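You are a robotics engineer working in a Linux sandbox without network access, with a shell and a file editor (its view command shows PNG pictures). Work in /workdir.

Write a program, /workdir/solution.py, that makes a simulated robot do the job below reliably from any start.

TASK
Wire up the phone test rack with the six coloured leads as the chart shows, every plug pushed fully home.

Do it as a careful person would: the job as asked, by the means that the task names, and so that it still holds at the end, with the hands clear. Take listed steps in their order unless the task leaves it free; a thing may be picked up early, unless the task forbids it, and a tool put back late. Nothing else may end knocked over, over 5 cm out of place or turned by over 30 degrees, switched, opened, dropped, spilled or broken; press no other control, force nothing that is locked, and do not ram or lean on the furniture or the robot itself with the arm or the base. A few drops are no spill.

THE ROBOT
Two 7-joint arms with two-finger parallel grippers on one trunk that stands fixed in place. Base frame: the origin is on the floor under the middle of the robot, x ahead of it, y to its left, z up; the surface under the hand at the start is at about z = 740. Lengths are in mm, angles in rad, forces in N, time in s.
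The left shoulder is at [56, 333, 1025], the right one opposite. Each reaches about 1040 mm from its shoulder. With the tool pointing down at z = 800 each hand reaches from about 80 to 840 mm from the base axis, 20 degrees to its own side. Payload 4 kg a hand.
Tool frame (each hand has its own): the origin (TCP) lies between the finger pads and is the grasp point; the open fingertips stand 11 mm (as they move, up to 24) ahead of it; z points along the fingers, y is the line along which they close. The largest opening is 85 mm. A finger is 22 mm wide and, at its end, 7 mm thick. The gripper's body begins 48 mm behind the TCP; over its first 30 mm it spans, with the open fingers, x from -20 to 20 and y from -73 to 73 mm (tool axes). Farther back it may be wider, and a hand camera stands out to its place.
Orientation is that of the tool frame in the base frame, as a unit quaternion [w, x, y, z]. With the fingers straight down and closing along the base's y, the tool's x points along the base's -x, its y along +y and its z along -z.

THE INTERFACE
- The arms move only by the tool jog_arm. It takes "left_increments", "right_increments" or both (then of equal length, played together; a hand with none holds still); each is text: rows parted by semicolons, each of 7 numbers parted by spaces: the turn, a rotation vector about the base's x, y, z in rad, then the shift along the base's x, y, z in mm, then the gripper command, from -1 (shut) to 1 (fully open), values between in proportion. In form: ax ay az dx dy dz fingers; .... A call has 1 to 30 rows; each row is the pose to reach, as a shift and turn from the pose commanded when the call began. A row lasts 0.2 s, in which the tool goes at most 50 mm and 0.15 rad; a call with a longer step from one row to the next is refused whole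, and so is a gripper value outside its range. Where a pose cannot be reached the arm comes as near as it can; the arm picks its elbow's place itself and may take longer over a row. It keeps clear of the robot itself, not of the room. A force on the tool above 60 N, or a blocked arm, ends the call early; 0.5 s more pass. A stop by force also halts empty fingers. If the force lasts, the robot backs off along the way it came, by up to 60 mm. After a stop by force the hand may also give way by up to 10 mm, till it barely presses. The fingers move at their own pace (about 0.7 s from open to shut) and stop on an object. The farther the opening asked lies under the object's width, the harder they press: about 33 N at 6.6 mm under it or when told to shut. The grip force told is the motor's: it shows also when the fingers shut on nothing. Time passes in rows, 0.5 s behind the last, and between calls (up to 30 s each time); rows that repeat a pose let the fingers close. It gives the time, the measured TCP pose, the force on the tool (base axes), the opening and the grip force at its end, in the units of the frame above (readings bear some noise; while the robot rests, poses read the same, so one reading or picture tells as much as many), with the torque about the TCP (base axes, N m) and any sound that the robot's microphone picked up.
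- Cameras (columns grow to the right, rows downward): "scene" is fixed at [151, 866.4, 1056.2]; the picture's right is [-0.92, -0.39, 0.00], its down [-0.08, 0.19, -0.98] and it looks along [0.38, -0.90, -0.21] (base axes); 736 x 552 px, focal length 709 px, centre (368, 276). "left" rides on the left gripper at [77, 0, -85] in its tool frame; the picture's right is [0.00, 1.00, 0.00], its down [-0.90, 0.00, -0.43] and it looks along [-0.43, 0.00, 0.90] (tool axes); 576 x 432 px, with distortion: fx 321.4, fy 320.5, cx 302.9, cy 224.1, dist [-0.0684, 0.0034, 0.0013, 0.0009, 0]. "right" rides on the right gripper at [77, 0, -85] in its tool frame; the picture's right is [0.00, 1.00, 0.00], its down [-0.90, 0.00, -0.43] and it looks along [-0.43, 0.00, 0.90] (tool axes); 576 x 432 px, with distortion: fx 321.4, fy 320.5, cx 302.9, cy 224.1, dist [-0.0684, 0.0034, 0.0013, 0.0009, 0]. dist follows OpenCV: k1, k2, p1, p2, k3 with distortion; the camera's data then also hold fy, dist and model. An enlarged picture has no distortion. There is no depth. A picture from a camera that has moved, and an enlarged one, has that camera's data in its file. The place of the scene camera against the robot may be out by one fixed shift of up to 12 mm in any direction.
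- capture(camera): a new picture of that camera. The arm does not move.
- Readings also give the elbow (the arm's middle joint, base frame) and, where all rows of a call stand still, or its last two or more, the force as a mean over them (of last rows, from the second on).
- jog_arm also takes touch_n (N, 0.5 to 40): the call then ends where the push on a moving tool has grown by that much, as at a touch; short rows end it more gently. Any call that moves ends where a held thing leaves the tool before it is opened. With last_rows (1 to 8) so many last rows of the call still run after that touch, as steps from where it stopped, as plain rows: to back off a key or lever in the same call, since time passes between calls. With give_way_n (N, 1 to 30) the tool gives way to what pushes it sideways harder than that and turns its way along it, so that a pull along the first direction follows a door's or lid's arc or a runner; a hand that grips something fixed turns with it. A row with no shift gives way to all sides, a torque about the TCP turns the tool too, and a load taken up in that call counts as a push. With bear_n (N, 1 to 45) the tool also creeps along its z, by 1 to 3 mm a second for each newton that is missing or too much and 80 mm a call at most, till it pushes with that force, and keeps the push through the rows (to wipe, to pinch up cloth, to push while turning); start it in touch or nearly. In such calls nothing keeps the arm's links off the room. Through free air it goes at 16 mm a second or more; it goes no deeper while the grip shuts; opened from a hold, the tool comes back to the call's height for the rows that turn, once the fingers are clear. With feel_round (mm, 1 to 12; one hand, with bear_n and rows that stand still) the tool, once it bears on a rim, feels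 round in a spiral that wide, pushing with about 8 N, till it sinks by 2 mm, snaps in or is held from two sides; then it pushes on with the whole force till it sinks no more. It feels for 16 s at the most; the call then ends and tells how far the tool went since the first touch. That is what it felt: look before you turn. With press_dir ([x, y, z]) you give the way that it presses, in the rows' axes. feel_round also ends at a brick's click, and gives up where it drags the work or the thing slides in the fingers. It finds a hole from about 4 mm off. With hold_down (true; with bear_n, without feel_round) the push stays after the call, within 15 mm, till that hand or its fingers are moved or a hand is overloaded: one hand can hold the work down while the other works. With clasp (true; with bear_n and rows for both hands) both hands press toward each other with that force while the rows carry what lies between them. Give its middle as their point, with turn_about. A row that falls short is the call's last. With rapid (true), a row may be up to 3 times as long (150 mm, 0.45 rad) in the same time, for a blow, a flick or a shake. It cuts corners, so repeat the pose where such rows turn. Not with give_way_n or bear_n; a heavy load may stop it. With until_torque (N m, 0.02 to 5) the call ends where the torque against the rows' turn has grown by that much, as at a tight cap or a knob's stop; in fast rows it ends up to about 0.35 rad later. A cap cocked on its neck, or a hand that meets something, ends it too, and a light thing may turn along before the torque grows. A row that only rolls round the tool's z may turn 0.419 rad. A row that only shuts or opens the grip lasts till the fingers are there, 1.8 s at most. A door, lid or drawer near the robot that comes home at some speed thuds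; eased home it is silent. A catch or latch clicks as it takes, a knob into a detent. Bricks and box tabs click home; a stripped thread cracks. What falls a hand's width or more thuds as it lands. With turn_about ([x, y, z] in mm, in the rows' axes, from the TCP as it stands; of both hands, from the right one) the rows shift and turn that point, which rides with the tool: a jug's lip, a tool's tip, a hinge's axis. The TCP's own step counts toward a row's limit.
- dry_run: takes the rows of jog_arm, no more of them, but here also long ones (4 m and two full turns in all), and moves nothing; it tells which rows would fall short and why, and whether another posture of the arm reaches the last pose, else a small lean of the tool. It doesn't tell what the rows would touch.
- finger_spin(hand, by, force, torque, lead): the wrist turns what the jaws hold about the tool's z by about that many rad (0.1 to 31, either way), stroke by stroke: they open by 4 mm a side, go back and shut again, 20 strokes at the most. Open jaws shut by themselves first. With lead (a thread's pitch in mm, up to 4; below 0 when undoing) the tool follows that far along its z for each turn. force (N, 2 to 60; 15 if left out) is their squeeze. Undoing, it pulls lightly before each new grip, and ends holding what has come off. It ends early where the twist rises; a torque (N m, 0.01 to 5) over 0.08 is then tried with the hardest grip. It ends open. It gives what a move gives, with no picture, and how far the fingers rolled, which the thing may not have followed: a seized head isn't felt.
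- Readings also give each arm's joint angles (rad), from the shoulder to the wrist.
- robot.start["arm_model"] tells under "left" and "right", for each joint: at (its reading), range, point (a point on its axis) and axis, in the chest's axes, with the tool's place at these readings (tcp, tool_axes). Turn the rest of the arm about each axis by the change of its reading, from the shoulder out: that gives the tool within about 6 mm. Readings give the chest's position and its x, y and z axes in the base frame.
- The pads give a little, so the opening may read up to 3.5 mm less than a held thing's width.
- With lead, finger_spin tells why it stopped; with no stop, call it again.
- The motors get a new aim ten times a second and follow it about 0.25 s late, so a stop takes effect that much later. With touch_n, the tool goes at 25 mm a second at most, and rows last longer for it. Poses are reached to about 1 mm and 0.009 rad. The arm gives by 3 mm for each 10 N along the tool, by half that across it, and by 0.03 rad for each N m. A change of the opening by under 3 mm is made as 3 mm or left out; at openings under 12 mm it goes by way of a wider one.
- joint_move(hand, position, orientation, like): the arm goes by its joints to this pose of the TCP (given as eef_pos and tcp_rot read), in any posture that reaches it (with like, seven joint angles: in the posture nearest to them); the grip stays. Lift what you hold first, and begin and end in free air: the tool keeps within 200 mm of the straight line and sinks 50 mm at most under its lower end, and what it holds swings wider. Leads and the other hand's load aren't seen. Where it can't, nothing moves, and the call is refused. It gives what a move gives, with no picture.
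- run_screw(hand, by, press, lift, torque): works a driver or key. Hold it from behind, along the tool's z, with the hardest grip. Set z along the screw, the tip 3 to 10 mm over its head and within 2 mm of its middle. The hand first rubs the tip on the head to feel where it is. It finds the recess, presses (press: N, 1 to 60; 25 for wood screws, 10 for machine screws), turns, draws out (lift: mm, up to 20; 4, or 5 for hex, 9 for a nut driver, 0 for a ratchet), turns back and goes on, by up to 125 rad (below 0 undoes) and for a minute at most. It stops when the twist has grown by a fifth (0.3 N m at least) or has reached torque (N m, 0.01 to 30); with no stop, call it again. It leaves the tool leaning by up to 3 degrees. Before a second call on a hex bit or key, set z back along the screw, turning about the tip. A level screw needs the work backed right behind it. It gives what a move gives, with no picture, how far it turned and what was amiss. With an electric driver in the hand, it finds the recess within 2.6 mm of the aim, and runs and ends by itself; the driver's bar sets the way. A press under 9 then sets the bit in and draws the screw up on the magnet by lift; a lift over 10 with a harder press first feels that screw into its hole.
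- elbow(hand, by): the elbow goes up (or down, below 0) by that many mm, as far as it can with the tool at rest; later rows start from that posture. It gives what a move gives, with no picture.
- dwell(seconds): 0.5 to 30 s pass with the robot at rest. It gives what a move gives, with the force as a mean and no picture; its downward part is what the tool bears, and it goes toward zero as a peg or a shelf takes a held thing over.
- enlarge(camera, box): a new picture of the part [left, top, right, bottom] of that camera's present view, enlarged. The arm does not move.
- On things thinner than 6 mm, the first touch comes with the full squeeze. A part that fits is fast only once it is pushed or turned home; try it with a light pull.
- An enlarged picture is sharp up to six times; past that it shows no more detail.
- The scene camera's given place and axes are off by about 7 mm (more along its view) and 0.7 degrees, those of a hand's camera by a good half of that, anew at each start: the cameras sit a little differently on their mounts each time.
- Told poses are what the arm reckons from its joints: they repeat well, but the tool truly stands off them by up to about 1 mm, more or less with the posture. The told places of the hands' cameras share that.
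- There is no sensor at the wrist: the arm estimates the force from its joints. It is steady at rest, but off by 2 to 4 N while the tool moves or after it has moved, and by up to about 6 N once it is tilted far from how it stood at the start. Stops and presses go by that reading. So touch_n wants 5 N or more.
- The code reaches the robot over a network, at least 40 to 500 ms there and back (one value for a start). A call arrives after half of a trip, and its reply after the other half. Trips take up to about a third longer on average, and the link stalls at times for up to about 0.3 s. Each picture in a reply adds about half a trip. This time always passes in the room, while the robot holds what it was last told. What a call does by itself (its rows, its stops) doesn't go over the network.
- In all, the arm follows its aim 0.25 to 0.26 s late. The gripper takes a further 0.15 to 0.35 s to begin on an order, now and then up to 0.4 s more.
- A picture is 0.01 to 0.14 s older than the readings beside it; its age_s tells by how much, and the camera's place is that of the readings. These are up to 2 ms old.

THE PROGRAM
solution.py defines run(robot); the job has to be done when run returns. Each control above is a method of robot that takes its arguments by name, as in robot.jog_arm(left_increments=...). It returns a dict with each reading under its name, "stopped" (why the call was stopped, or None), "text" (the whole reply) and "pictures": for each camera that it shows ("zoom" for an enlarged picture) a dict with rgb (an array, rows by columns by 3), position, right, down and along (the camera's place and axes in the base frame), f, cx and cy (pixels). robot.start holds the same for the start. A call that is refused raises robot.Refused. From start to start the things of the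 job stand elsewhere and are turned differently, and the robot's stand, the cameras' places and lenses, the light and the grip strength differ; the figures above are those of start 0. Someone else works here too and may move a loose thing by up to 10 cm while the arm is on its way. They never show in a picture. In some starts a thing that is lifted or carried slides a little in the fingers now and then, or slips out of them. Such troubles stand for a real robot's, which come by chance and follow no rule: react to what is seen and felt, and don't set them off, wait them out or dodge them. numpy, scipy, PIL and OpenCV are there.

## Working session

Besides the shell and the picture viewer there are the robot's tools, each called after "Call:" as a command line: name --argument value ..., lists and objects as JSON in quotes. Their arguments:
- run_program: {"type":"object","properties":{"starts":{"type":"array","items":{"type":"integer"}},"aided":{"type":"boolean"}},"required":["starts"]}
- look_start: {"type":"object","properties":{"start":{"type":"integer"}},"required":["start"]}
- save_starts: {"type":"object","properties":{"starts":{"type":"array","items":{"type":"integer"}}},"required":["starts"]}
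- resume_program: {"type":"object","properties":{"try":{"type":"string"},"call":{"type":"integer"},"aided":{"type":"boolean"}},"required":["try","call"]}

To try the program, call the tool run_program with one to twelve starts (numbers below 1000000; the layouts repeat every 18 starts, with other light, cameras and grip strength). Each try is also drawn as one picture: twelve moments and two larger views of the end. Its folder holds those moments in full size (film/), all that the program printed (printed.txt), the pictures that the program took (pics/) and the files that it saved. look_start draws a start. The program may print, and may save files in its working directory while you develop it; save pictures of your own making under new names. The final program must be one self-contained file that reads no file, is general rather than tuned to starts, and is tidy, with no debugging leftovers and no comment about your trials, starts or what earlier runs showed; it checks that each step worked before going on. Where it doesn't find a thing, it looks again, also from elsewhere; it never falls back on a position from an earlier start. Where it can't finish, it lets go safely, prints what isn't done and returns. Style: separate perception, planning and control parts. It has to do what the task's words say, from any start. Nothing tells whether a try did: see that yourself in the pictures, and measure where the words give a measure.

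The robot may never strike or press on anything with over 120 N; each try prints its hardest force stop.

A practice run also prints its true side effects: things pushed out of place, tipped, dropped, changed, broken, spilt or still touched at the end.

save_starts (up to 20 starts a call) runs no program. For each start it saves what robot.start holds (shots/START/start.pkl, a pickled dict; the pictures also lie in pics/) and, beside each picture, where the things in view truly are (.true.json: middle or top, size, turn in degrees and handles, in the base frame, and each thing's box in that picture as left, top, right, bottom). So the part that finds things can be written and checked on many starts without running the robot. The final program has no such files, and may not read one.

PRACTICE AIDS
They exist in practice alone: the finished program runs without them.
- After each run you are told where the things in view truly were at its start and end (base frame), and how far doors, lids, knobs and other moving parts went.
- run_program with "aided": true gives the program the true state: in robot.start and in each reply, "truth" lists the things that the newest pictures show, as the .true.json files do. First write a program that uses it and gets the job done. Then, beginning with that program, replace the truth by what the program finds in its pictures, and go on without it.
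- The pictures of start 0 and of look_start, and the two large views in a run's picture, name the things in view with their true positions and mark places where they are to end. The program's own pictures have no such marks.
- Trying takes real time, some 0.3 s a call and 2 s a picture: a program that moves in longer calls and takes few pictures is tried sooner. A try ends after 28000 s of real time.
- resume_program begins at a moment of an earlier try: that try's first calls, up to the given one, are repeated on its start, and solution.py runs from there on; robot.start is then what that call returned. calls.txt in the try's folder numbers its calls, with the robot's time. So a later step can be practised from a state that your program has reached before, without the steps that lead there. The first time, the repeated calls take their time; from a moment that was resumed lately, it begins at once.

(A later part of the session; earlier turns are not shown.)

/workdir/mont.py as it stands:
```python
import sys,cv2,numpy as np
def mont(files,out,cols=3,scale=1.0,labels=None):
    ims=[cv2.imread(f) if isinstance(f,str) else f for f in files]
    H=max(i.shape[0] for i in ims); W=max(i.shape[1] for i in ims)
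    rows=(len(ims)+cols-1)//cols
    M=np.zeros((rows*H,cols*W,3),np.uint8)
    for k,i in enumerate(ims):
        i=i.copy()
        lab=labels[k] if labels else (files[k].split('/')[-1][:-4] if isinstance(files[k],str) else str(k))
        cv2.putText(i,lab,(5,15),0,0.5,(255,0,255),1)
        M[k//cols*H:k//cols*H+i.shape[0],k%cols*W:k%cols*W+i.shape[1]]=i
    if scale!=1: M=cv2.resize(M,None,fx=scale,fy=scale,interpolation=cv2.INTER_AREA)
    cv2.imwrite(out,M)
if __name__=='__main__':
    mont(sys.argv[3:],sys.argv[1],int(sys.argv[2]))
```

Call:
run_program --starts '[30006,31015,32024,33033,34042,35051,36060,37069,38078,39087,40096,41105]'

```text
start 30006: the program ran to its end; ended at 572 s after 362 calls; force stops 0; side effects: none; picture: runs/044_start30006/film.png
truly, at the start (base frame, mm): black lead middle [426.0, 354.0, 742.0]; black barrel plug middle [527.0, 396.0, 745.0], turned -81.0 degrees; black barrel plug middle [535.0, 345.0, 745.0], turned -81.0 degrees; blue lead middle [410.0, 207.0, 742.0]; blue slim plug middle [504.0, 259.0, 744.0], turned -75.0 degrees; blue wide plug middle [519.0, 209.0, 744.0], turned -75.0 degrees; red lead middle [368.0, 120.0, 742.0]; red slim plug middle [470.0, 154.0, 744.0], turned -86.0 degrees; red wide plug middle [475.0, 102.0, 744.0], turned -86.0 degrees; white lead middle [379.0, 4.0, 742.0]; white wide plug middle [472.0, 60.0, 744.0], turned -71.0 degrees; white slim plug middle [487.0, 11.0, 744.0], turned -75.0 degrees; yellow lead middle [388.0, -67.0, 742.0]; yellow wide plug middle [493.0, -38.0, 744.0], turned -87.0 degrees; yellow slim plug middle [493.0, -89.0, 744.0], turned -89.0 degrees; green lead middle [362.0, -200.0, 742.0]
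truly, at the end (base frame, mm): black lead middle [482.0, 305.0, 768.0]; black barrel plug middle [562.0, 432.0, 785.0], turned -90.0 degrees; black barrel plug middle [562.0, 176.0, 785.0], turned -90.0 degrees; blue lead middle [473.0, 236.0, 763.0]; blue slim plug middle [561.0, 342.0, 785.0], turned -90.0 degrees; blue wide plug middle [562.0, 130.0, 785.0], turned -90.0 degrees; red lead middle [466.0, 165.0, 763.0]; red slim plug middle [561.0, 252.0, 785.0], turned -90.0 degrees; red wide plug middle [562.0, 85.0, 785.0], turned -90.0 degrees; white lead middle [459.0, 8.0, 764.0]; white wide plug middle [562.0, 40.0, 785.0], turned -90.0 degrees; white slim plug middle [561.0, -21.0, 785.0], turned -90.0 degrees; yellow lead middle [459.0, -99.0, 764.0]; yellow wide plug middle [562.0, -67.0, 785.0], turned -90.0 degrees; yellow slim plug middle [561.0, -130.0, 785.0], turned -90.0 degrees; green lead middle [459.0, -219.0, 764.0]
All twelve plugs are home.

start 31015: the program ran to its end; ended at 544 s after 365 calls; force stops 0; side effects: none; picture: runs/044_start31015/film.png
truly, at the start (base frame, mm): black lead middle [363.0, 264.0, 742.0]; black barrel plug middle [467.0, 230.0, 745.0], turned -122.0 degrees; black barrel plug middle [440.0, 186.0, 745.0], turned -122.0 degrees; blue lead middle [451.0, 137.0, 742.0]; blue slim plug middle [556.0, 114.0, 744.0], turned -117.0 degrees; blue wide plug middle [533.0, 67.0, 744.0], turned -117.0 degrees; red lead middle [452.0, -4.0, 742.0]; red slim plug middle [560.0, 2.0, 744.0], turned -101.0 degrees; red wide plug middle [551.0, -49.0, 744.0], turned -101.0 degrees; white lead middle [459.0, -128.0, 742.0]; white wide plug middle [568.0, -125.0, 744.0], turned -102.0 degrees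; white slim plug middle [556.0, -175.0, 744.0], turned -102.0 degrees; yellow lead middle [398.0, -276.0, 742.0]; yellow wide plug middle [500.0, -238.0, 744.0], turned -83.0 degrees; yellow slim plug middle [505.0, -290.0, 744.0], turned -83.0 degrees; green lead middle [468.0, -328.0, 742.0]
truly, at the end (base frame, mm): black lead middle [532.0, 153.0, 768.0]; black barrel plug middle [612.0, 282.0, 785.0], turned -90.0 degrees; black barrel plug middle [612.0, 26.0, 785.0], turned -90.0 degrees; blue lead middle [523.0, 86.0, 764.0]; blue slim plug middle [611.0, 192.0, 785.0], turned -90.0 degrees; blue wide plug middle [612.0, -20.0, 785.0], turned -90.0 degrees; red lead middle [515.0, 19.0, 763.0]; red slim plug middle [611.0, 102.0, 785.0], turned -90.0 degrees; red wide plug middle [612.0, -65.0, 785.0], turned -90.0 degrees; white lead middle [509.0, -142.0, 764.0]; white wide plug middle [612.0, -110.0, 785.0], turned -90.0 degrees; white slim plug middle [611.0, -171.0, 784.0], turned -90.0 degrees; yellow lead middle [509.0, -250.0, 764.0]; yellow wide plug middle [612.0, -217.0, 785.0], turned -90.0 degrees; yellow slim plug middle [611.0, -280.0, 785.0], turned -90.0 degrees; green lead middle [513.0, -389.0, 764.0]
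All twelve plugs are home.

start 32024: the program ran to its end; ended at 601 s after 389 calls; force stops 0; side effects: none; picture: runs/044_start32024/film.png
truly, at the start (base frame, mm): black lead middle [290.0, 273.0, 742.0]; black barrel plug middle [382.0, 331.0, 745.0], turned -71.0 degrees; black barrel plug middle [399.0, 282.0, 745.0], turned -71.0 degrees; blue lead middle [336.0, 200.0, 742.0]; blue slim plug middle [439.0, 229.0, 744.0], turned -89.0 degrees; blue wide plug middle [442.0, 177.0, 744.0], turned -89.0 degrees; red lead middle [325.0, 66.0, 742.0]; red slim plug middle [432.0, 75.0, 744.0], turned -99.0 degrees; red wide plug middle [425.0, 23.0, 744.0], turned -99.0 degrees; white lead middle [282.0, -47.0, 742.0]; white wide plug middle [390.0, -28.0, 744.0], turned -83.0 degrees; white slim plug middle [383.0, -67.0, 744.0], turned -87.0 degrees; yellow lead middle [300.0, -122.0, 742.0]; yellow wide plug middle [407.0, -132.0, 744.0], turned -110.0 degrees; yellow slim plug middle [390.0, -181.0, 744.0], turned -109.0 degrees; green lead middle [274.0, -207.0, 742.0]
truly, at the end (base frame, mm): black lead middle [382.0, 196.0, 769.0]; black barrel plug middle [462.0, 332.0, 785.0], turned -89.0 degrees; black barrel plug middle [462.0, 76.0, 785.0], turned -90.0 degrees; blue lead middle [378.0, 146.0, 766.0]; blue slim plug middle [461.0, 242.0, 785.0], turned -90.0 degrees; blue wide plug middle [462.0, 30.0, 785.0], turned -90.0 degrees; red lead middle [366.0, 66.0, 762.0]; red slim plug middle [461.0, 152.0, 785.0], turned -90.0 degrees; red wide plug middle [462.0, -15.0, 785.0], turned -90.0 degrees; white lead middle [359.0, -92.0, 764.0]; white wide plug middle [462.0, -60.0, 785.0], turned -90.0 degrees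; white slim plug middle [461.0, -121.0, 785.0], turned -90.0 degrees; yellow lead middle [359.0, -200.0, 763.0]; yellow wide plug middle [462.0, -167.0, 785.0], turned -90.0 degrees; yellow slim plug middle [461.0, -230.0, 784.0], turned -90.0 degrees; green lead middle [359.0, -319.0, 764.0]
All twelve plugs are home.

start 33033: the program ran to its end; ended at 609 s after 380 calls; force stops 0; side effects: none; picture: runs/044_start33033/film.png
truly, at the start (base frame, mm): black lead middle [319.0, 201.0, 742.0]; black barrel plug middle [426.0, 222.0, 745.0], turned -93.0 degrees; black barrel plug middle [424.0, 170.0, 745.0], turned -93.0 degrees; blue lead middle [260.0, 85.0, 743.0]; blue slim plug middle [358.0, 134.0, 744.0], turned -71.0 degrees; blue wide plug middle [365.0, 86.0, 745.0], turned -76.0 degrees; red lead middle [314.0, 34.0, 742.0]; red slim plug middle [422.0, 42.0, 744.0], turned -95.0 degrees; red wide plug middle [413.0, -8.0, 744.0], turned -100.0 degrees; white lead middle [334.0, -135.0, 742.0]; white wide plug middle [438.0, -105.0, 744.0], turned -88.0 degrees; white slim plug middle [439.0, -157.0, 744.0], turned -88.0 degrees; yellow lead middle [255.0, -215.0, 742.0]; yellow wide plug middle [356.0, -175.0, 744.0], turned -82.0 degrees; yellow slim plug middle [362.0, -227.0, 744.0], turned -82.0 degrees; green lead middle [258.0, -353.0, 742.0]
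truly, at the end (base frame, mm): black lead middle [381.0, 154.0, 767.0]; black barrel plug middle [462.0, 282.0, 785.0], turned -89.0 degrees; black barrel plug middle [462.0, 26.0, 785.0], turned -90.0 degrees; blue lead middle [373.0, 86.0, 764.0]; blue slim plug middle [461.0, 192.0, 785.0], turned -90.0 degrees; blue wide plug middle [462.0, -20.0, 785.0], turned -90.0 degrees; red lead middle [366.0, 19.0, 763.0]; red slim plug middle [461.0, 102.0, 785.0], turned -90.0 degrees; red wide plug middle [462.0, -65.0, 785.0], turned -90.0 degrees; white lead middle [359.0, -139.0, 764.0]; white wide plug middle [462.0, -110.0, 785.0], turned -90.0 degrees; white slim plug middle [461.0, -171.0, 785.0], turned -90.0 degrees; yellow lead middle [359.0, -250.0, 764.0]; yellow wide plug middle [462.0, -217.0, 785.0], turned -90.0 degrees; yellow slim plug middle [461.0, -280.0, 785.0], turned -90.0 degrees; green lead middle [359.0, -366.0, 764.0]
All twelve plugs are home.

start 34042: the program ran to its end; ended at 577 s after 369 calls; force stops 0; side effects: none; picture: runs/044_start34042/film.png
truly, at the start (base frame, mm): black lead middle [418.0, 217.0, 742.0]; black barrel plug middle [522.0, 249.0, 745.0], turned -86.0 degrees; black barrel plug middle [526.0, 197.0, 745.0], turned -86.0 degrees; blue lead middle [372.0, 154.0, 742.0]; blue slim plug middle [480.0, 161.0, 744.0], turned -101.0 degrees; blue wide plug middle [471.0, 109.0, 744.0], turned -101.0 degrees; red lead middle [401.0, -73.0, 742.0]; red slim plug middle [488.0, -15.0, 744.0], turned -65.0 degrees; red wide plug middle [510.0, -55.0, 744.0], turned -69.0 degrees; white lead middle [438.0, -168.0, 742.0]; white wide plug middle [538.0, -129.0, 744.0], turned -80.0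 degrees; white slim plug middle [547.0, -179.0, 744.0], turned -84.0 degrees; yellow lead middle [439.0, -289.0, 742.0]; yellow wide plug middle [541.0, -251.0, 744.0], turned -83.0 degrees; yellow slim plug middle [546.0, -303.0, 744.0], turned -83.0 degrees; green lead middle [375.0, -429.0, 742.0]
truly, at the end (base frame, mm): black lead middle [484.0, 144.0, 769.0]; black barrel plug middle [562.0, 282.0, 785.0], turned -89.0 degrees; black barrel plug middle [562.0, 26.0, 785.0], turned -90.0 degrees; blue lead middle [477.0, 99.0, 766.0]; blue slim plug middle [561.0, 192.0, 785.0], turned -90.0 degrees; blue wide plug middle [562.0, -20.0, 785.0], turned -90.0 degrees; red lead middle [467.0, 10.0, 764.0]; red slim plug middle [561.0, 102.0, 785.0], turned -90.0 degrees; red wide plug middle [562.0, -65.0, 785.0], turned -90.0 degrees; white lead middle [459.0, -139.0, 765.0]; white wide plug middle [562.0, -110.0, 785.0], turned -90.0 degrees; white slim plug middle [561.0, -171.0, 785.0], turned -90.0 degrees; yellow lead middle [459.0, -247.0, 764.0]; yellow wide plug middle [562.0, -217.0, 785.0], turned -90.0 degrees; yellow slim plug middle [561.0, -280.0, 785.0], turned -90.0 degrees; green lead middle [459.0, -370.0, 764.0]
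All twelve plugs are home.

start 35051: the program ran to its end; ended at 565 s after 372 calls; force stops 0; side effects: none; picture: runs/044_start35051/film.png
truly, at the start (base frame, mm): black lead middle [416.0, 88.0, 742.0]; black barrel plug middle [495.0, 163.0, 745.0], turned -60.0 degrees; black barrel plug middle [521.0, 118.0, 745.0], turned -60.0 degrees; blue lead middle [472.0, -21.0, 744.0]; blue slim plug middle [552.0, 50.0, 744.0], turned -64.0 degrees; blue wide plug middle [578.0, 5.0, 745.0], turned -62.0 degrees; red lead middle [482.0, -26.0, 743.0]; red slim plug middle [586.0, -54.0, 744.0], turned -119.0 degrees; red wide plug middle [562.0, -100.0, 744.0], turned -118.0 degrees; white lead middle [446.0, -158.0, 742.0]; white wide plug middle [554.0, -149.0, 744.0], turned -99.0 degrees; white slim plug middle [545.0, -200.0, 744.0], turned -99.0 degrees; yellow lead middle [471.0, -237.0, 742.0]; yellow wide plug middle [579.0, -253.0, 744.0], turned -112.0 degrees; yellow slim plug middle [558.0, -301.0, 744.0], turned -112.0 degrees; green lead middle [383.0, -398.0, 742.0]
truly, at the end (base frame, mm): black lead middle [532.0, 105.0, 768.0]; black barrel plug middle [612.0, 232.0, 785.0], turned -89.0 degrees; black barrel plug middle [612.0, -24.0, 785.0], turned -91.0 degrees; blue lead middle [525.0, 30.0, 763.0]; blue slim plug middle [611.0, 142.0, 785.0], turned -90.0 degrees; blue wide plug middle [612.0, -70.0, 785.0], turned -90.0 degrees; red lead middle [534.0, -43.0, 771.0]; red slim plug middle [611.0, 52.0, 785.0], turned -89.0 degrees; red wide plug middle [612.0, -115.0, 785.0], turned -90.0 degrees; white lead middle [509.0, -192.0, 764.0]; white wide plug middle [612.0, -160.0, 785.0], turned -90.0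 degrees; white slim plug middle [611.0, -221.0, 785.0], turned -90.0 degrees; yellow lead middle [509.0, -300.0, 764.0]; yellow wide plug middle [612.0, -267.0, 785.0], turned -90.0 degrees; yellow slim plug middle [611.0, -330.0, 785.0], turned -90.0 degrees; green lead middle [509.0, -420.0, 764.0]
All twelve plugs are home.

start 36060: the program ran to its end; ended at 671 s after 369 calls; force stops 0; side effects: none; picture: runs/044_start36060/film.png
truly, at the start (base frame, mm): black lead middle [428.0, 329.0, 742.0]; black barrel plug middle [534.0, 355.0, 745.0], turned -90.0 degrees; black barrel plug middle [535.0, 303.0, 745.0], turned -90.0 degrees; blue lead middle [380.0, 180.0, 742.0]; blue slim plug middle [486.0, 196.0, 744.0], turned -95.0 degrees; blue wide plug middle [483.0, 144.0, 744.0], turned -95.0 degrees; red lead middle [387.0, 70.0, 742.0]; red slim plug middle [492.0, 45.0, 744.0], turned -117.0 degrees; red wide plug middle [469.0, -2.0, 744.0], turned -117.0 degrees; white lead middle [408.0, -71.0, 742.0]; white wide plug middle [517.0, -70.0, 744.0], turned -104.0 degrees; white slim plug middle [504.0, -120.0, 744.0], turned -104.0 degrees; yellow lead middle [344.0, -184.0, 742.0]; yellow wide plug middle [443.0, -139.0, 744.0], turned -79.0 degrees; yellow slim plug middle [452.0, -191.0, 744.0], turned -79.0 degrees; green lead middle [415.0, -341.0, 742.0]
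truly, at the end (base frame, mm): black lead middle [482.0, 203.0, 768.0]; black barrel plug middle [562.0, 332.0, 785.0], turned -90.0 degrees; black barrel plug middle [562.0, 76.0, 785.0], turned -90.0 degrees; blue lead middle [472.0, 136.0, 765.0]; blue slim plug middle [561.0, 242.0, 785.0], turned -90.0 degrees; blue wide plug middle [562.0, 30.0, 785.0], turned -90.0 degrees; red lead middle [465.0, 68.0, 763.0]; red slim plug middle [561.0, 152.0, 785.0], turned -90.0 degrees; red wide plug middle [562.0, -15.0, 785.0], turned -90.0 degrees; white lead middle [459.0, -92.0, 764.0]; white wide plug middle [562.0, -60.0, 785.0], turned -90.0 degrees; white slim plug middle [561.0, -121.0, 785.0], turned -90.0 degrees; yellow lead middle [459.0, -200.0, 764.0]; yellow wide plug middle [562.0, -167.0, 785.0], turned -90.0 degrees; yellow slim plug middle [561.0, -230.0, 785.0], turned -90.0 degrees; green lead middle [459.0, -317.0, 764.0]
All twelve plugs are home.

start 37069: the program ran to its end; ended at 546 s after 360 calls; force stops 0; side effects: none; picture: runs/044_start37069/film.png
truly, at the start (base frame, mm): black lead middle [377.0, 315.0, 742.0]; black barrel plug middle [465.0, 378.0, 745.0], turned -68.0 degrees; black barrel plug middle [485.0, 330.0, 745.0], turned -68.0 degrees; blue lead middle [402.0, 224.0, 742.0]; blue slim plug middle [506.0, 200.0, 744.0], turned -117.0 degrees; blue wide plug middle [484.0, 153.0, 744.0], turned -117.0 degrees; red lead middle [365.0, 93.0, 742.0]; red slim plug middle [473.0, 94.0, 744.0], turned -103.0 degrees; red wide plug middle [462.0, 43.0, 744.0], turned -103.0 degrees; white lead middle [432.0, -8.0, 742.0]; white wide plug middle [529.0, 41.0, 744.0], turned -77.0 degrees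; white slim plug middle [540.0, -10.0, 744.0], turned -77.0 degrees; yellow lead middle [336.0, -127.0, 742.0]; yellow wide plug middle [435.0, -81.0, 744.0], turned -79.0 degrees; yellow slim plug middle [444.0, -132.0, 744.0], turned -79.0 degrees; green lead middle [350.0, -325.0, 742.0]
truly, at the end (base frame, mm): black lead middle [482.0, 253.0, 768.0]; black barrel plug middle [562.0, 382.0, 785.0], turned -90.0 degrees; black barrel plug middle [562.0, 126.0, 785.0], turned -90.0 degrees; blue lead middle [473.0, 187.0, 763.0]; blue slim plug middle [561.0, 292.0, 785.0], turned -90.0 degrees; blue wide plug middle [562.0, 80.0, 785.0], turned -90.0 degrees; red lead middle [465.0, 119.0, 763.0]; red slim plug middle [561.0, 202.0, 785.0], turned -90.0 degrees; red wide plug middle [562.0, 35.0, 785.0], turned -90.0 degrees; white lead middle [459.0, -41.0, 764.0]; white wide plug middle [562.0, -10.0, 785.0], turned -90.0 degrees; white slim plug middle [561.0, -71.0, 785.0], turned -90.0 degrees; yellow lead middle [459.0, -150.0, 764.0]; yellow wide plug middle [562.0, -117.0, 785.0], turned -90.0 degrees; yellow slim plug middle [561.0, -180.0, 785.0], turned -90.0 degrees; green lead middle [459.0, -269.0, 764.0]
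All twelve plugs are home.

start 38078: the program ran to its end; ended at 891 s after 503 calls; force stops 0; side effects: none; picture: runs/044_start38078/film.png
truly, at the start (base frame, mm): black lead middle [363.0, 267.0, 742.0]; black barrel plug middle [461.0, 314.0, 745.0], turned -78.0 degrees; black barrel plug middle [472.0, 263.0, 745.0], turned -78.0 degrees; blue lead middle [311.0, 115.0, 742.0]; blue slim plug middle [412.0, 152.0, 744.0], turned -84.0 degrees; blue wide plug middle [418.0, 100.0, 744.0], turned -84.0 degrees; red lead middle [427.0, 125.0, 744.0]; red slim plug middle [531.0, 147.0, 744.0], turned -93.0 degrees; red wide plug middle [530.0, 95.0, 744.0], turned -93.0 degrees; white lead middle [403.0, -58.0, 743.0]; white wide plug middle [504.0, -20.0, 744.0], turned -75.0 degrees; white slim plug middle [509.0, -57.0, 744.0], turned -78.0 degrees; yellow lead middle [415.0, -110.0, 742.0]; yellow wide plug middle [525.0, -123.0, 744.0], turned -106.0 degrees; yellow slim plug middle [503.0, -166.0, 744.0], turned -106.0 degrees; green lead middle [402.0, -336.0, 742.0]
truly, at the end (base frame, mm): black lead middle [496.0, 227.0, 772.0]; black barrel plug middle [561.0, 381.0, 785.0], turned -88.0 degrees; black barrel plug middle [561.0, 126.0, 784.0], turned -89.0 degrees; blue lead middle [478.0, 181.0, 768.0]; blue slim plug middle [561.0, 292.0, 785.0], turned -90.0 degrees; blue wide plug middle [562.0, 80.0, 785.0], turned -90.0 degrees; red lead middle [465.0, 121.0, 763.0]; red slim plug middle [561.0, 202.0, 785.0], turned -90.0 degrees; red wide plug middle [562.0, 36.0, 785.0], turned -92.0 degrees; white lead middle [459.0, -42.0, 764.0]; white wide plug middle [562.0, -10.0, 785.0], turned -90.0 degrees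; white slim plug middle [561.0, -71.0, 785.0], turned -90.0 degrees; yellow lead middle [459.0, -150.0, 764.0]; yellow wide plug middle [562.0, -117.0, 785.0], turned -90.0 degrees; yellow slim plug middle [561.0, -180.0, 785.0], turned -90.0 degrees; green lead middle [459.0, -267.0, 764.0]
All twelve plugs are home.

start 39087: the program ran to its end; ended at 528 s after 356 calls; force stops 0; side effects: none; picture: runs/044_start39087/film.png
truly, at the start (base frame, mm): black lead middle [331.0, 181.0, 739.0]; black barrel plug middle [437.0, 219.0, 745.0], turned -74.0 degrees; black barrel plug middle [433.0, 179.0, 745.0], turned -77.0 degrees; blue lead middle [439.0, 90.0, 742.0]; blue slim plug middle [550.0, 103.0, 744.0], turned -92.0 degrees; blue wide plug middle [537.0, 53.0, 744.0], turned -99.0 degrees; red lead middle [464.0, -12.0, 743.0]; red slim plug middle [569.0, 15.0, 744.0], turned -82.0 degrees; red wide plug middle [568.0, -28.0, 744.0], turned -87.0 degrees; white lead middle [454.0, -66.0, 743.0]; white wide plug middle [561.0, -80.0, 744.0], turned -108.0 degrees; white slim plug middle [543.0, -129.0, 744.0], turned -111.0 degrees; yellow lead middle [380.0, -271.0, 742.0]; yellow wide plug middle [468.0, -207.0, 744.0], turned -68.0 degrees; yellow slim plug middle [486.0, -256.0, 744.0], turned -68.0 degrees; green lead middle [466.0, -351.0, 742.0]
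truly, at the end (base frame, mm): black lead middle [532.0, 152.0, 768.0]; black barrel plug middle [612.0, 282.0, 785.0], turned -90.0 degrees; black barrel plug middle [612.0, 26.0, 785.0], turned -90.0 degrees; blue lead middle [523.0, 87.0, 763.0]; blue slim plug middle [611.0, 192.0, 785.0], turned -90.0 degrees; blue wide plug middle [612.0, -20.0, 785.0], turned -90.0 degrees; red lead middle [517.0, 8.0, 764.0]; red slim plug middle [611.0, 102.0, 785.0], turned -90.0 degrees; red wide plug middle [611.0, -65.0, 785.0], turned -89.0 degrees; white lead middle [518.0, -106.0, 767.0]; white wide plug middle [612.0, -110.0, 785.0], turned -90.0 degrees; white slim plug middle [611.0, -171.0, 785.0], turned -90.0 degrees; yellow lead middle [509.0, -250.0, 764.0]; yellow wide plug middle [612.0, -217.0, 785.0], turned -90.0 degrees; yellow slim plug middle [611.0, -280.0, 785.0], turned -90.0 degrees; green lead middle [509.0, -369.0, 764.0]
All twelve plugs are home.

start 40096: the program ran to its end; ended at 598 s after 376 calls; force stops 0; side effects: none; picture: runs/044_start40096/film.png
truly, at the start (base frame, mm): black lead middle [408.0, 228.0, 742.0]; black barrel plug middle [517.0, 238.0, 745.0], turned -99.0 degrees; black barrel plug middle [509.0, 187.0, 745.0], turned -99.0 degrees; blue lead middle [324.0, 52.0, 742.0]; blue slim plug middle [422.0, 96.0, 744.0], turned -79.0 degrees; blue wide plug middle [433.0, 45.0, 744.0], turned -80.0 degrees; red lead middle [429.0, 48.0, 743.0]; red slim plug middle [524.0, 101.0, 744.0], turned -75.0 degrees; red wide plug middle [538.0, 51.0, 744.0], turned -75.0 degrees; white lead middle [410.0, -81.0, 742.0]; white wide plug middle [491.0, -8.0, 744.0], turned -62.0 degrees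; white slim plug middle [515.0, -55.0, 744.0], turned -62.0 degrees; yellow lead middle [312.0, -174.0, 742.0]; yellow wide plug middle [421.0, -185.0, 744.0], turned -110.0 degrees; yellow slim plug middle [402.0, -234.0, 744.0], turned -110.0 degrees; green lead middle [397.0, -351.0, 742.0]
truly, at the end (base frame, mm): black lead middle [482.0, 152.0, 767.0]; black barrel plug middle [562.0, 282.0, 784.0], turned -90.0 degrees; black barrel plug middle [562.0, 26.0, 785.0], turned -90.0 degrees; blue lead middle [473.0, 84.0, 763.0]; blue slim plug middle [561.0, 192.0, 785.0], turned -90.0 degrees; blue wide plug middle [562.0, -20.0, 785.0], turned -90.0 degrees; red lead middle [465.0, 19.0, 763.0]; red slim plug middle [561.0, 102.0, 785.0], turned -90.0 degrees; red wide plug middle [562.0, -65.0, 785.0], turned -90.0 degrees; white lead middle [459.0, -142.0, 765.0]; white wide plug middle [562.0, -110.0, 785.0], turned -90.0 degrees; white slim plug middle [561.0, -171.0, 785.0], turned -90.0 degrees; yellow lead middle [459.0, -250.0, 764.0]; yellow wide plug middle [562.0, -217.0, 785.0], turned -90.0 degrees; yellow slim plug middle [561.0, -280.0, 785.0], turned -90.0 degrees; green lead middle [459.0, -369.0, 764.0]
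All twelve plugs are home.

start 41105: the program ran to its end; ended at 577 s after 384 calls; force stops 0; side effects: none; picture: runs/044_start41105/film.png
truly, at the start (base frame, mm): black lead middle [315.0, 205.0, 742.0]; black barrel plug middle [423.0, 218.0, 745.0], turned -97.0 degrees; black barrel plug middle [417.0, 167.0, 745.0], turned -97.0 degrees; blue lead middle [411.0, 156.0, 743.0]; blue slim plug middle [519.0, 151.0, 744.0], turned -107.0 degrees; blue wide plug middle [505.0, 101.0, 744.0], turned -107.0 degrees; red lead middle [439.0, 40.0, 744.0]; red slim plug middle [547.0, 60.0, 744.0], turned -93.0 degrees; red wide plug middle [541.0, 9.0, 744.0], turned -92.0 degrees; white lead middle [367.0, -9.0, 743.0]; white wide plug middle [467.0, -48.0, 744.0], turned -123.0 degrees; white slim plug middle [438.0, -91.0, 744.0], turned -126.0 degrees; yellow lead middle [357.0, -195.0, 742.0]; yellow wide plug middle [466.0, -188.0, 744.0], turned -100.0 degrees; yellow slim plug middle [455.0, -239.0, 744.0], turned -100.0 degrees; green lead middle [425.0, -372.0, 742.0]
truly, at the end (base frame, mm): black lead middle [483.0, 204.0, 765.0]; black barrel plug middle [562.0, 332.0, 785.0], turned -90.0 degrees; black barrel plug middle [562.0, 76.0, 785.0], turned -90.0 degrees; blue lead middle [473.0, 138.0, 763.0]; blue slim plug middle [561.0, 242.0, 785.0], turned -90.0 degrees; blue wide plug middle [562.0, 30.0, 785.0], turned -90.0 degrees; red lead middle [466.0, 63.0, 763.0]; red slim plug middle [561.0, 152.0, 785.0], turned -90.0 degrees; red wide plug middle [562.0, -15.0, 785.0], turned -90.0 degrees; white lead middle [472.0, -53.0, 766.0]; white wide plug middle [562.0, -60.0, 785.0], turned -90.0 degrees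; white slim plug middle [561.0, -121.0, 785.0], turned -90.0 degrees; yellow lead middle [459.0, -200.0, 764.0]; yellow wide plug middle [562.0, -167.0, 785.0], turned -90.0 degrees; yellow slim plug middle [561.0, -230.0, 785.0], turned -90.0 degrees; green lead middle [459.0, -319.0, 764.0]
All twelve plugs are home.
```

```bash
cd /workdir && cmp solution.py keep/solution_044.py && cat > last.py <<'E'
import cv2,glob,sys
from mont import mont
ims=[];labs=[]
for a in sys.argv[1:]:
  for d in sorted(glob.glob(f'runs/{a}*')):
    f=sorted(glob.glob(d+'/pics/*_zoom.png'))[-1]
    ims.append(cv2.resize(cv2.imread(f),(400,300),interpolation=cv2.INTER_AREA)); labs.append(d.split('start')[1])
mont(ims,'v/a.png',4,1,labs)
E
python last.py 044; python - <<'E'
import cv2,glob
from mont import mont
fs=sorted(glob.glob('runs/044_start38078/pics/*_zoom.png')); print(len(fs)); fs=fs[-42:]
mont([cv2.resize(cv2.imread(f),(264,198),interpolation=cv2.INTER_AREA) for f in fs],'v/b.png',7,1,[f[-12:-9] for f in fs])
E
```

```text
77
```

View /workdir/v/a.png

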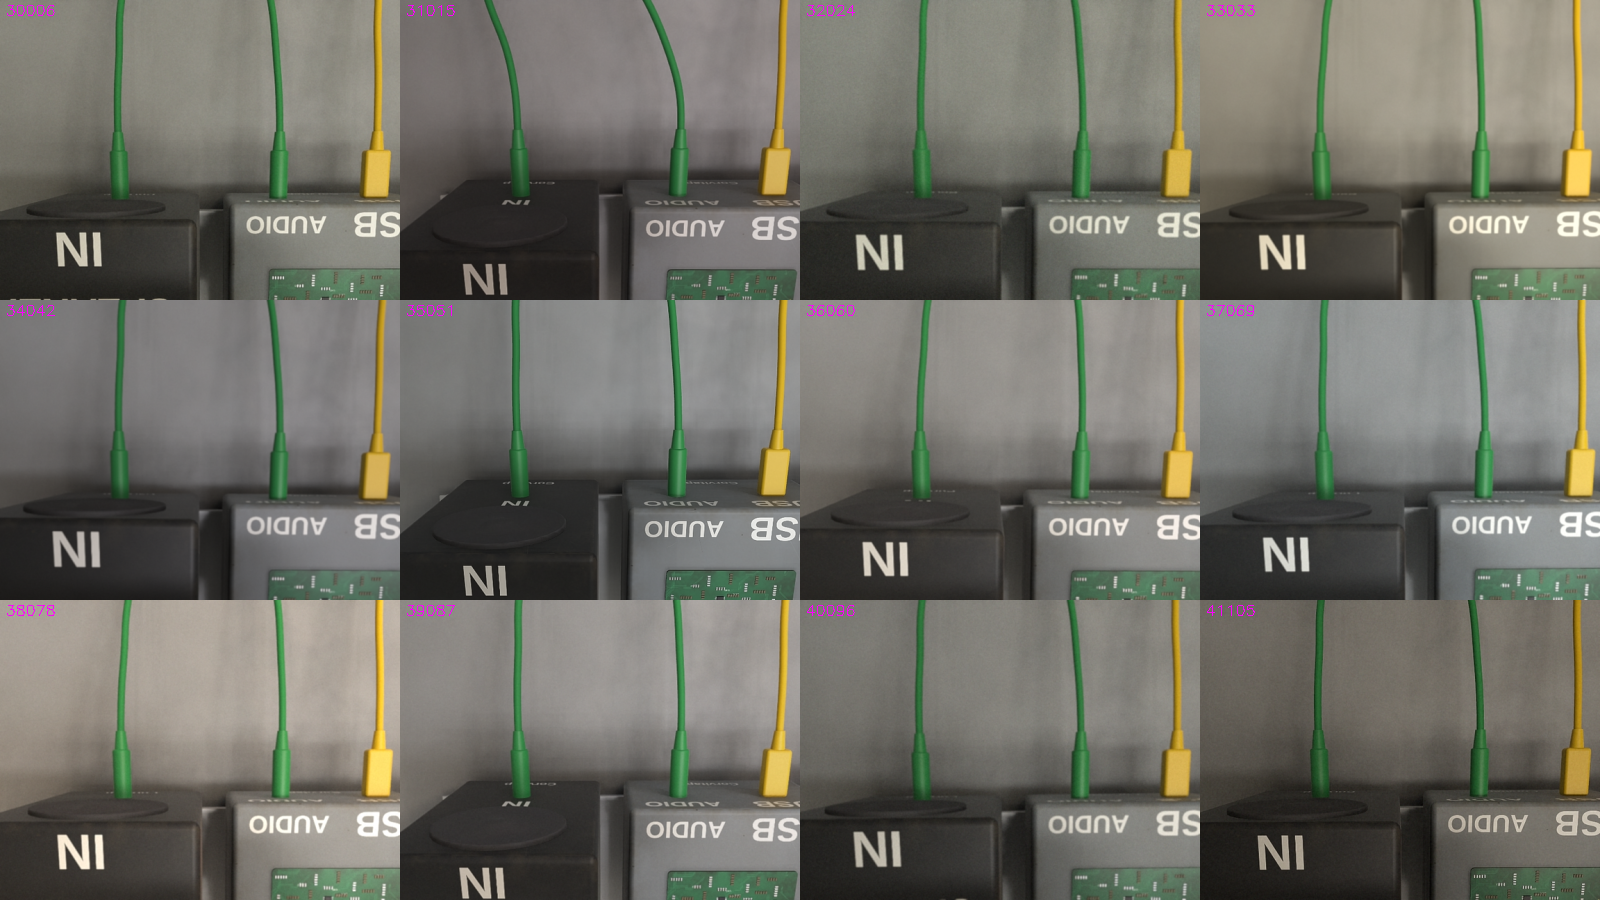

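View /workdir/v/b.png

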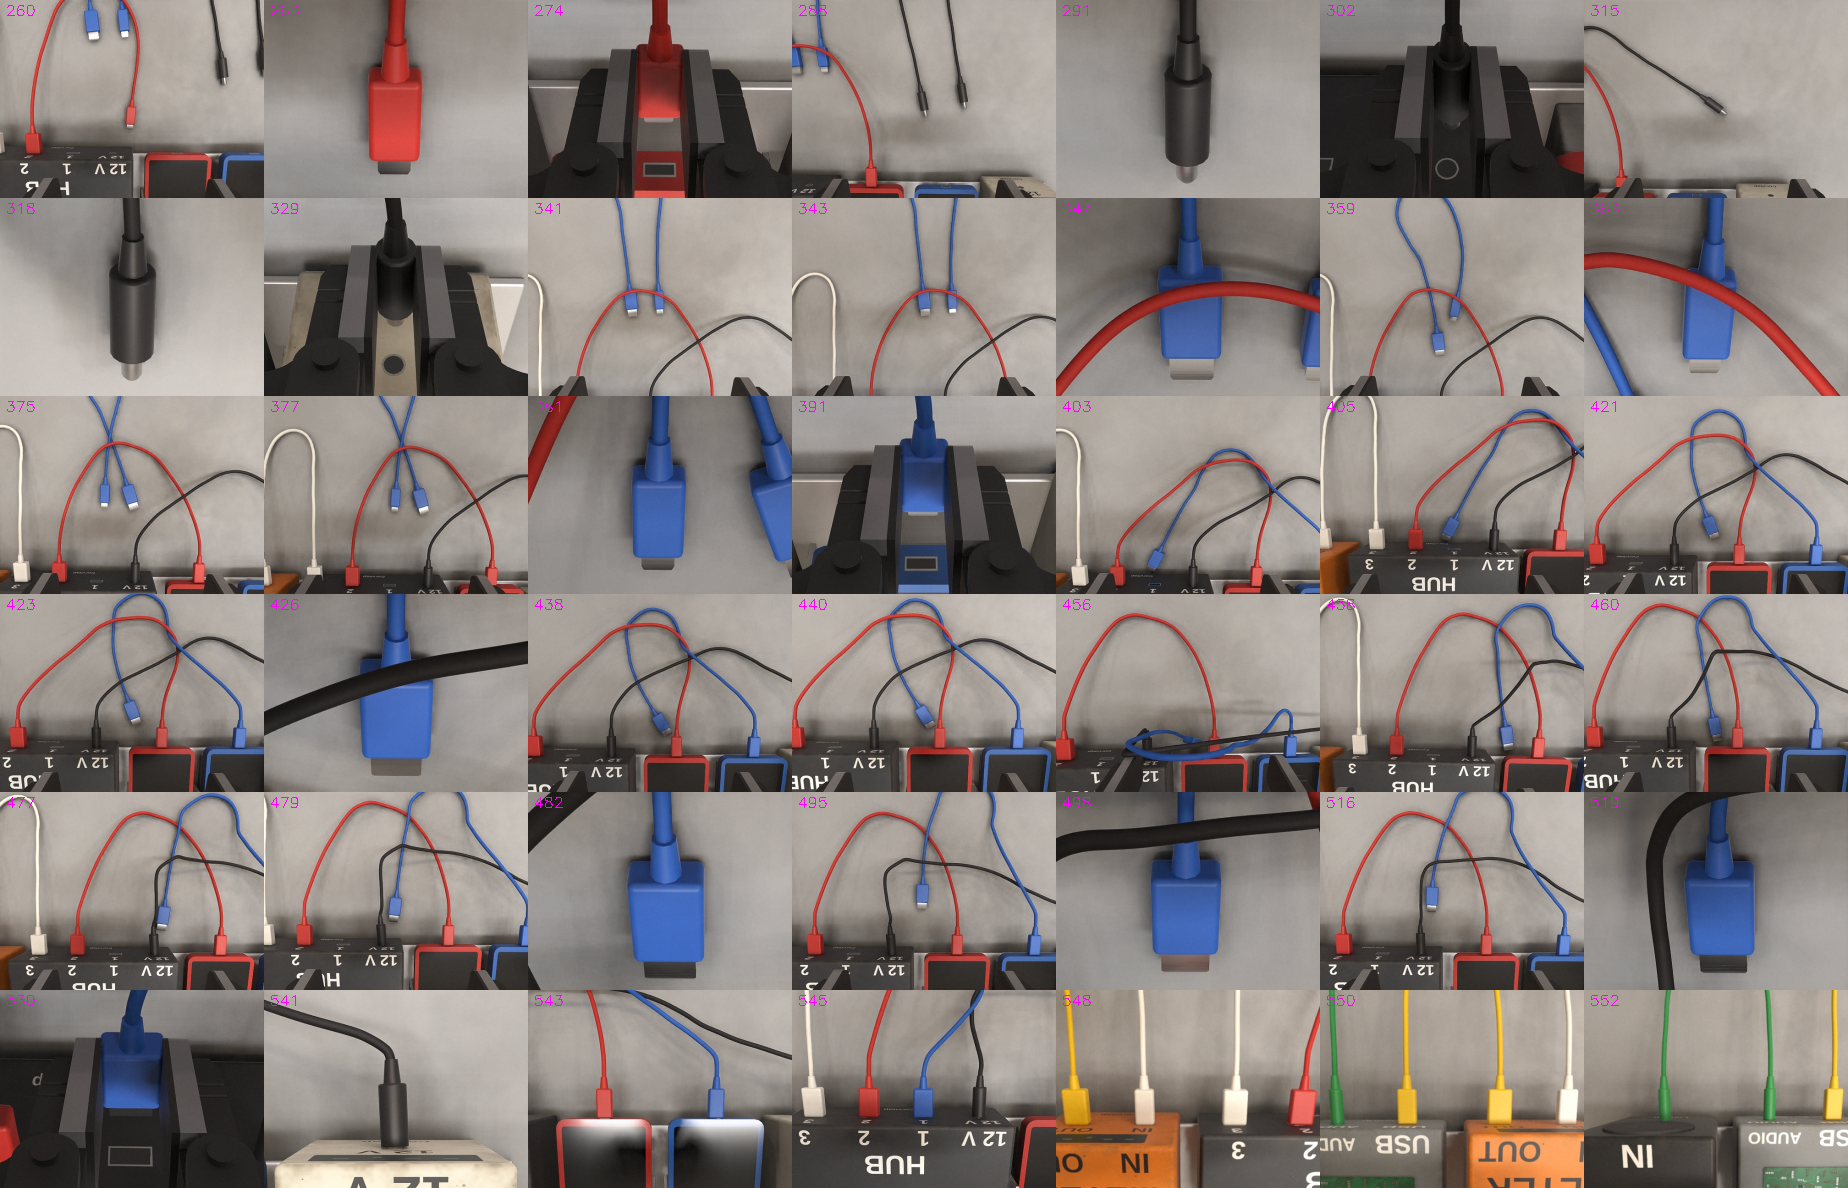

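```bash
cd /workdir && python - <<'E'
import cv2,glob
from mont import mont
fs=[f'runs/044_start38078/pics/{i}_zoom.png' for i in (423,438,440,456,458,460)]
mont([cv2.resize(cv2.imread(f),(560,420),interpolation=cv2.INTER_AREA) for f in fs],'v/a.png',3,1,[f[-12:-9] for f in fs])
E
ls runs/044_start38078/film; grep -n enlarge runs/044_start38078/calls.txt | sed -n '54,62p'; head -3 runs/044_start38078/calls.txt; cat cal8071.py | cut -c1-200; sed -n 386,412p runs/044_start38078/calls.txt | tr '\n' ';'
```

```text
00_0s.png
01_48s.png
02_74s.png
03_112s.png
04_159s.png
05_224s.png
06_282s.png
07_387s.png
08_535s.png
09_700s.png
10_781s.png
11_891s.png
356:356 633.9 s enlarge
358:358 636.3 s enlarge
373:373 666.1 s enlarge
375:375 668.2 s enlarge
378:378 673.2 s enlarge
390:390 695.0 s enlarge
392:392 697.1 s enlarge
407:407 723.7 s enlarge
409:409 726.6 s enlarge
1 9.1 s joint_move
2 19.2 s joint_move
3 21.9 s jog_arm
CAL={'left': ([0.3966707785897877, -2.2226337085438277, 1.8542285949652062, 0.0007576185614762878, -0.00044231628886704503, -0.005339554231400249], [573.8765620167883, 36.799226568121256, 784.04636946
386 688.0 s jog_arm;387 689.8 s jog_arm;388 691.9 s jog_arm;389 694.7 s jog_arm;390 695.0 s enlarge;391 696.8 s jog_arm;392 697.1 s enlarge;393 700.2 s jog_arm;394 701.6 s jog_arm;395 703.5 s jog_arm;396 706.8 s jog_arm;397 708.0 s jog_arm;398 709.2 s jog_arm;399 710.5 s jog_arm;400 712.5 s jog_arm;401 715.4 s jog_arm;402 716.5 s jog_arm;403 717.7 s jog_arm;404 719.5 s jog_arm;405 721.6 s jog_arm;406 723.4 s jog_arm;407 723.7 s enlarge;408 726.3 s jog_arm;409 726.6 s enlarge;410 729.0 s jog_arm;411 729.3 s enlarge;412 732.7 s jog_arm;
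```

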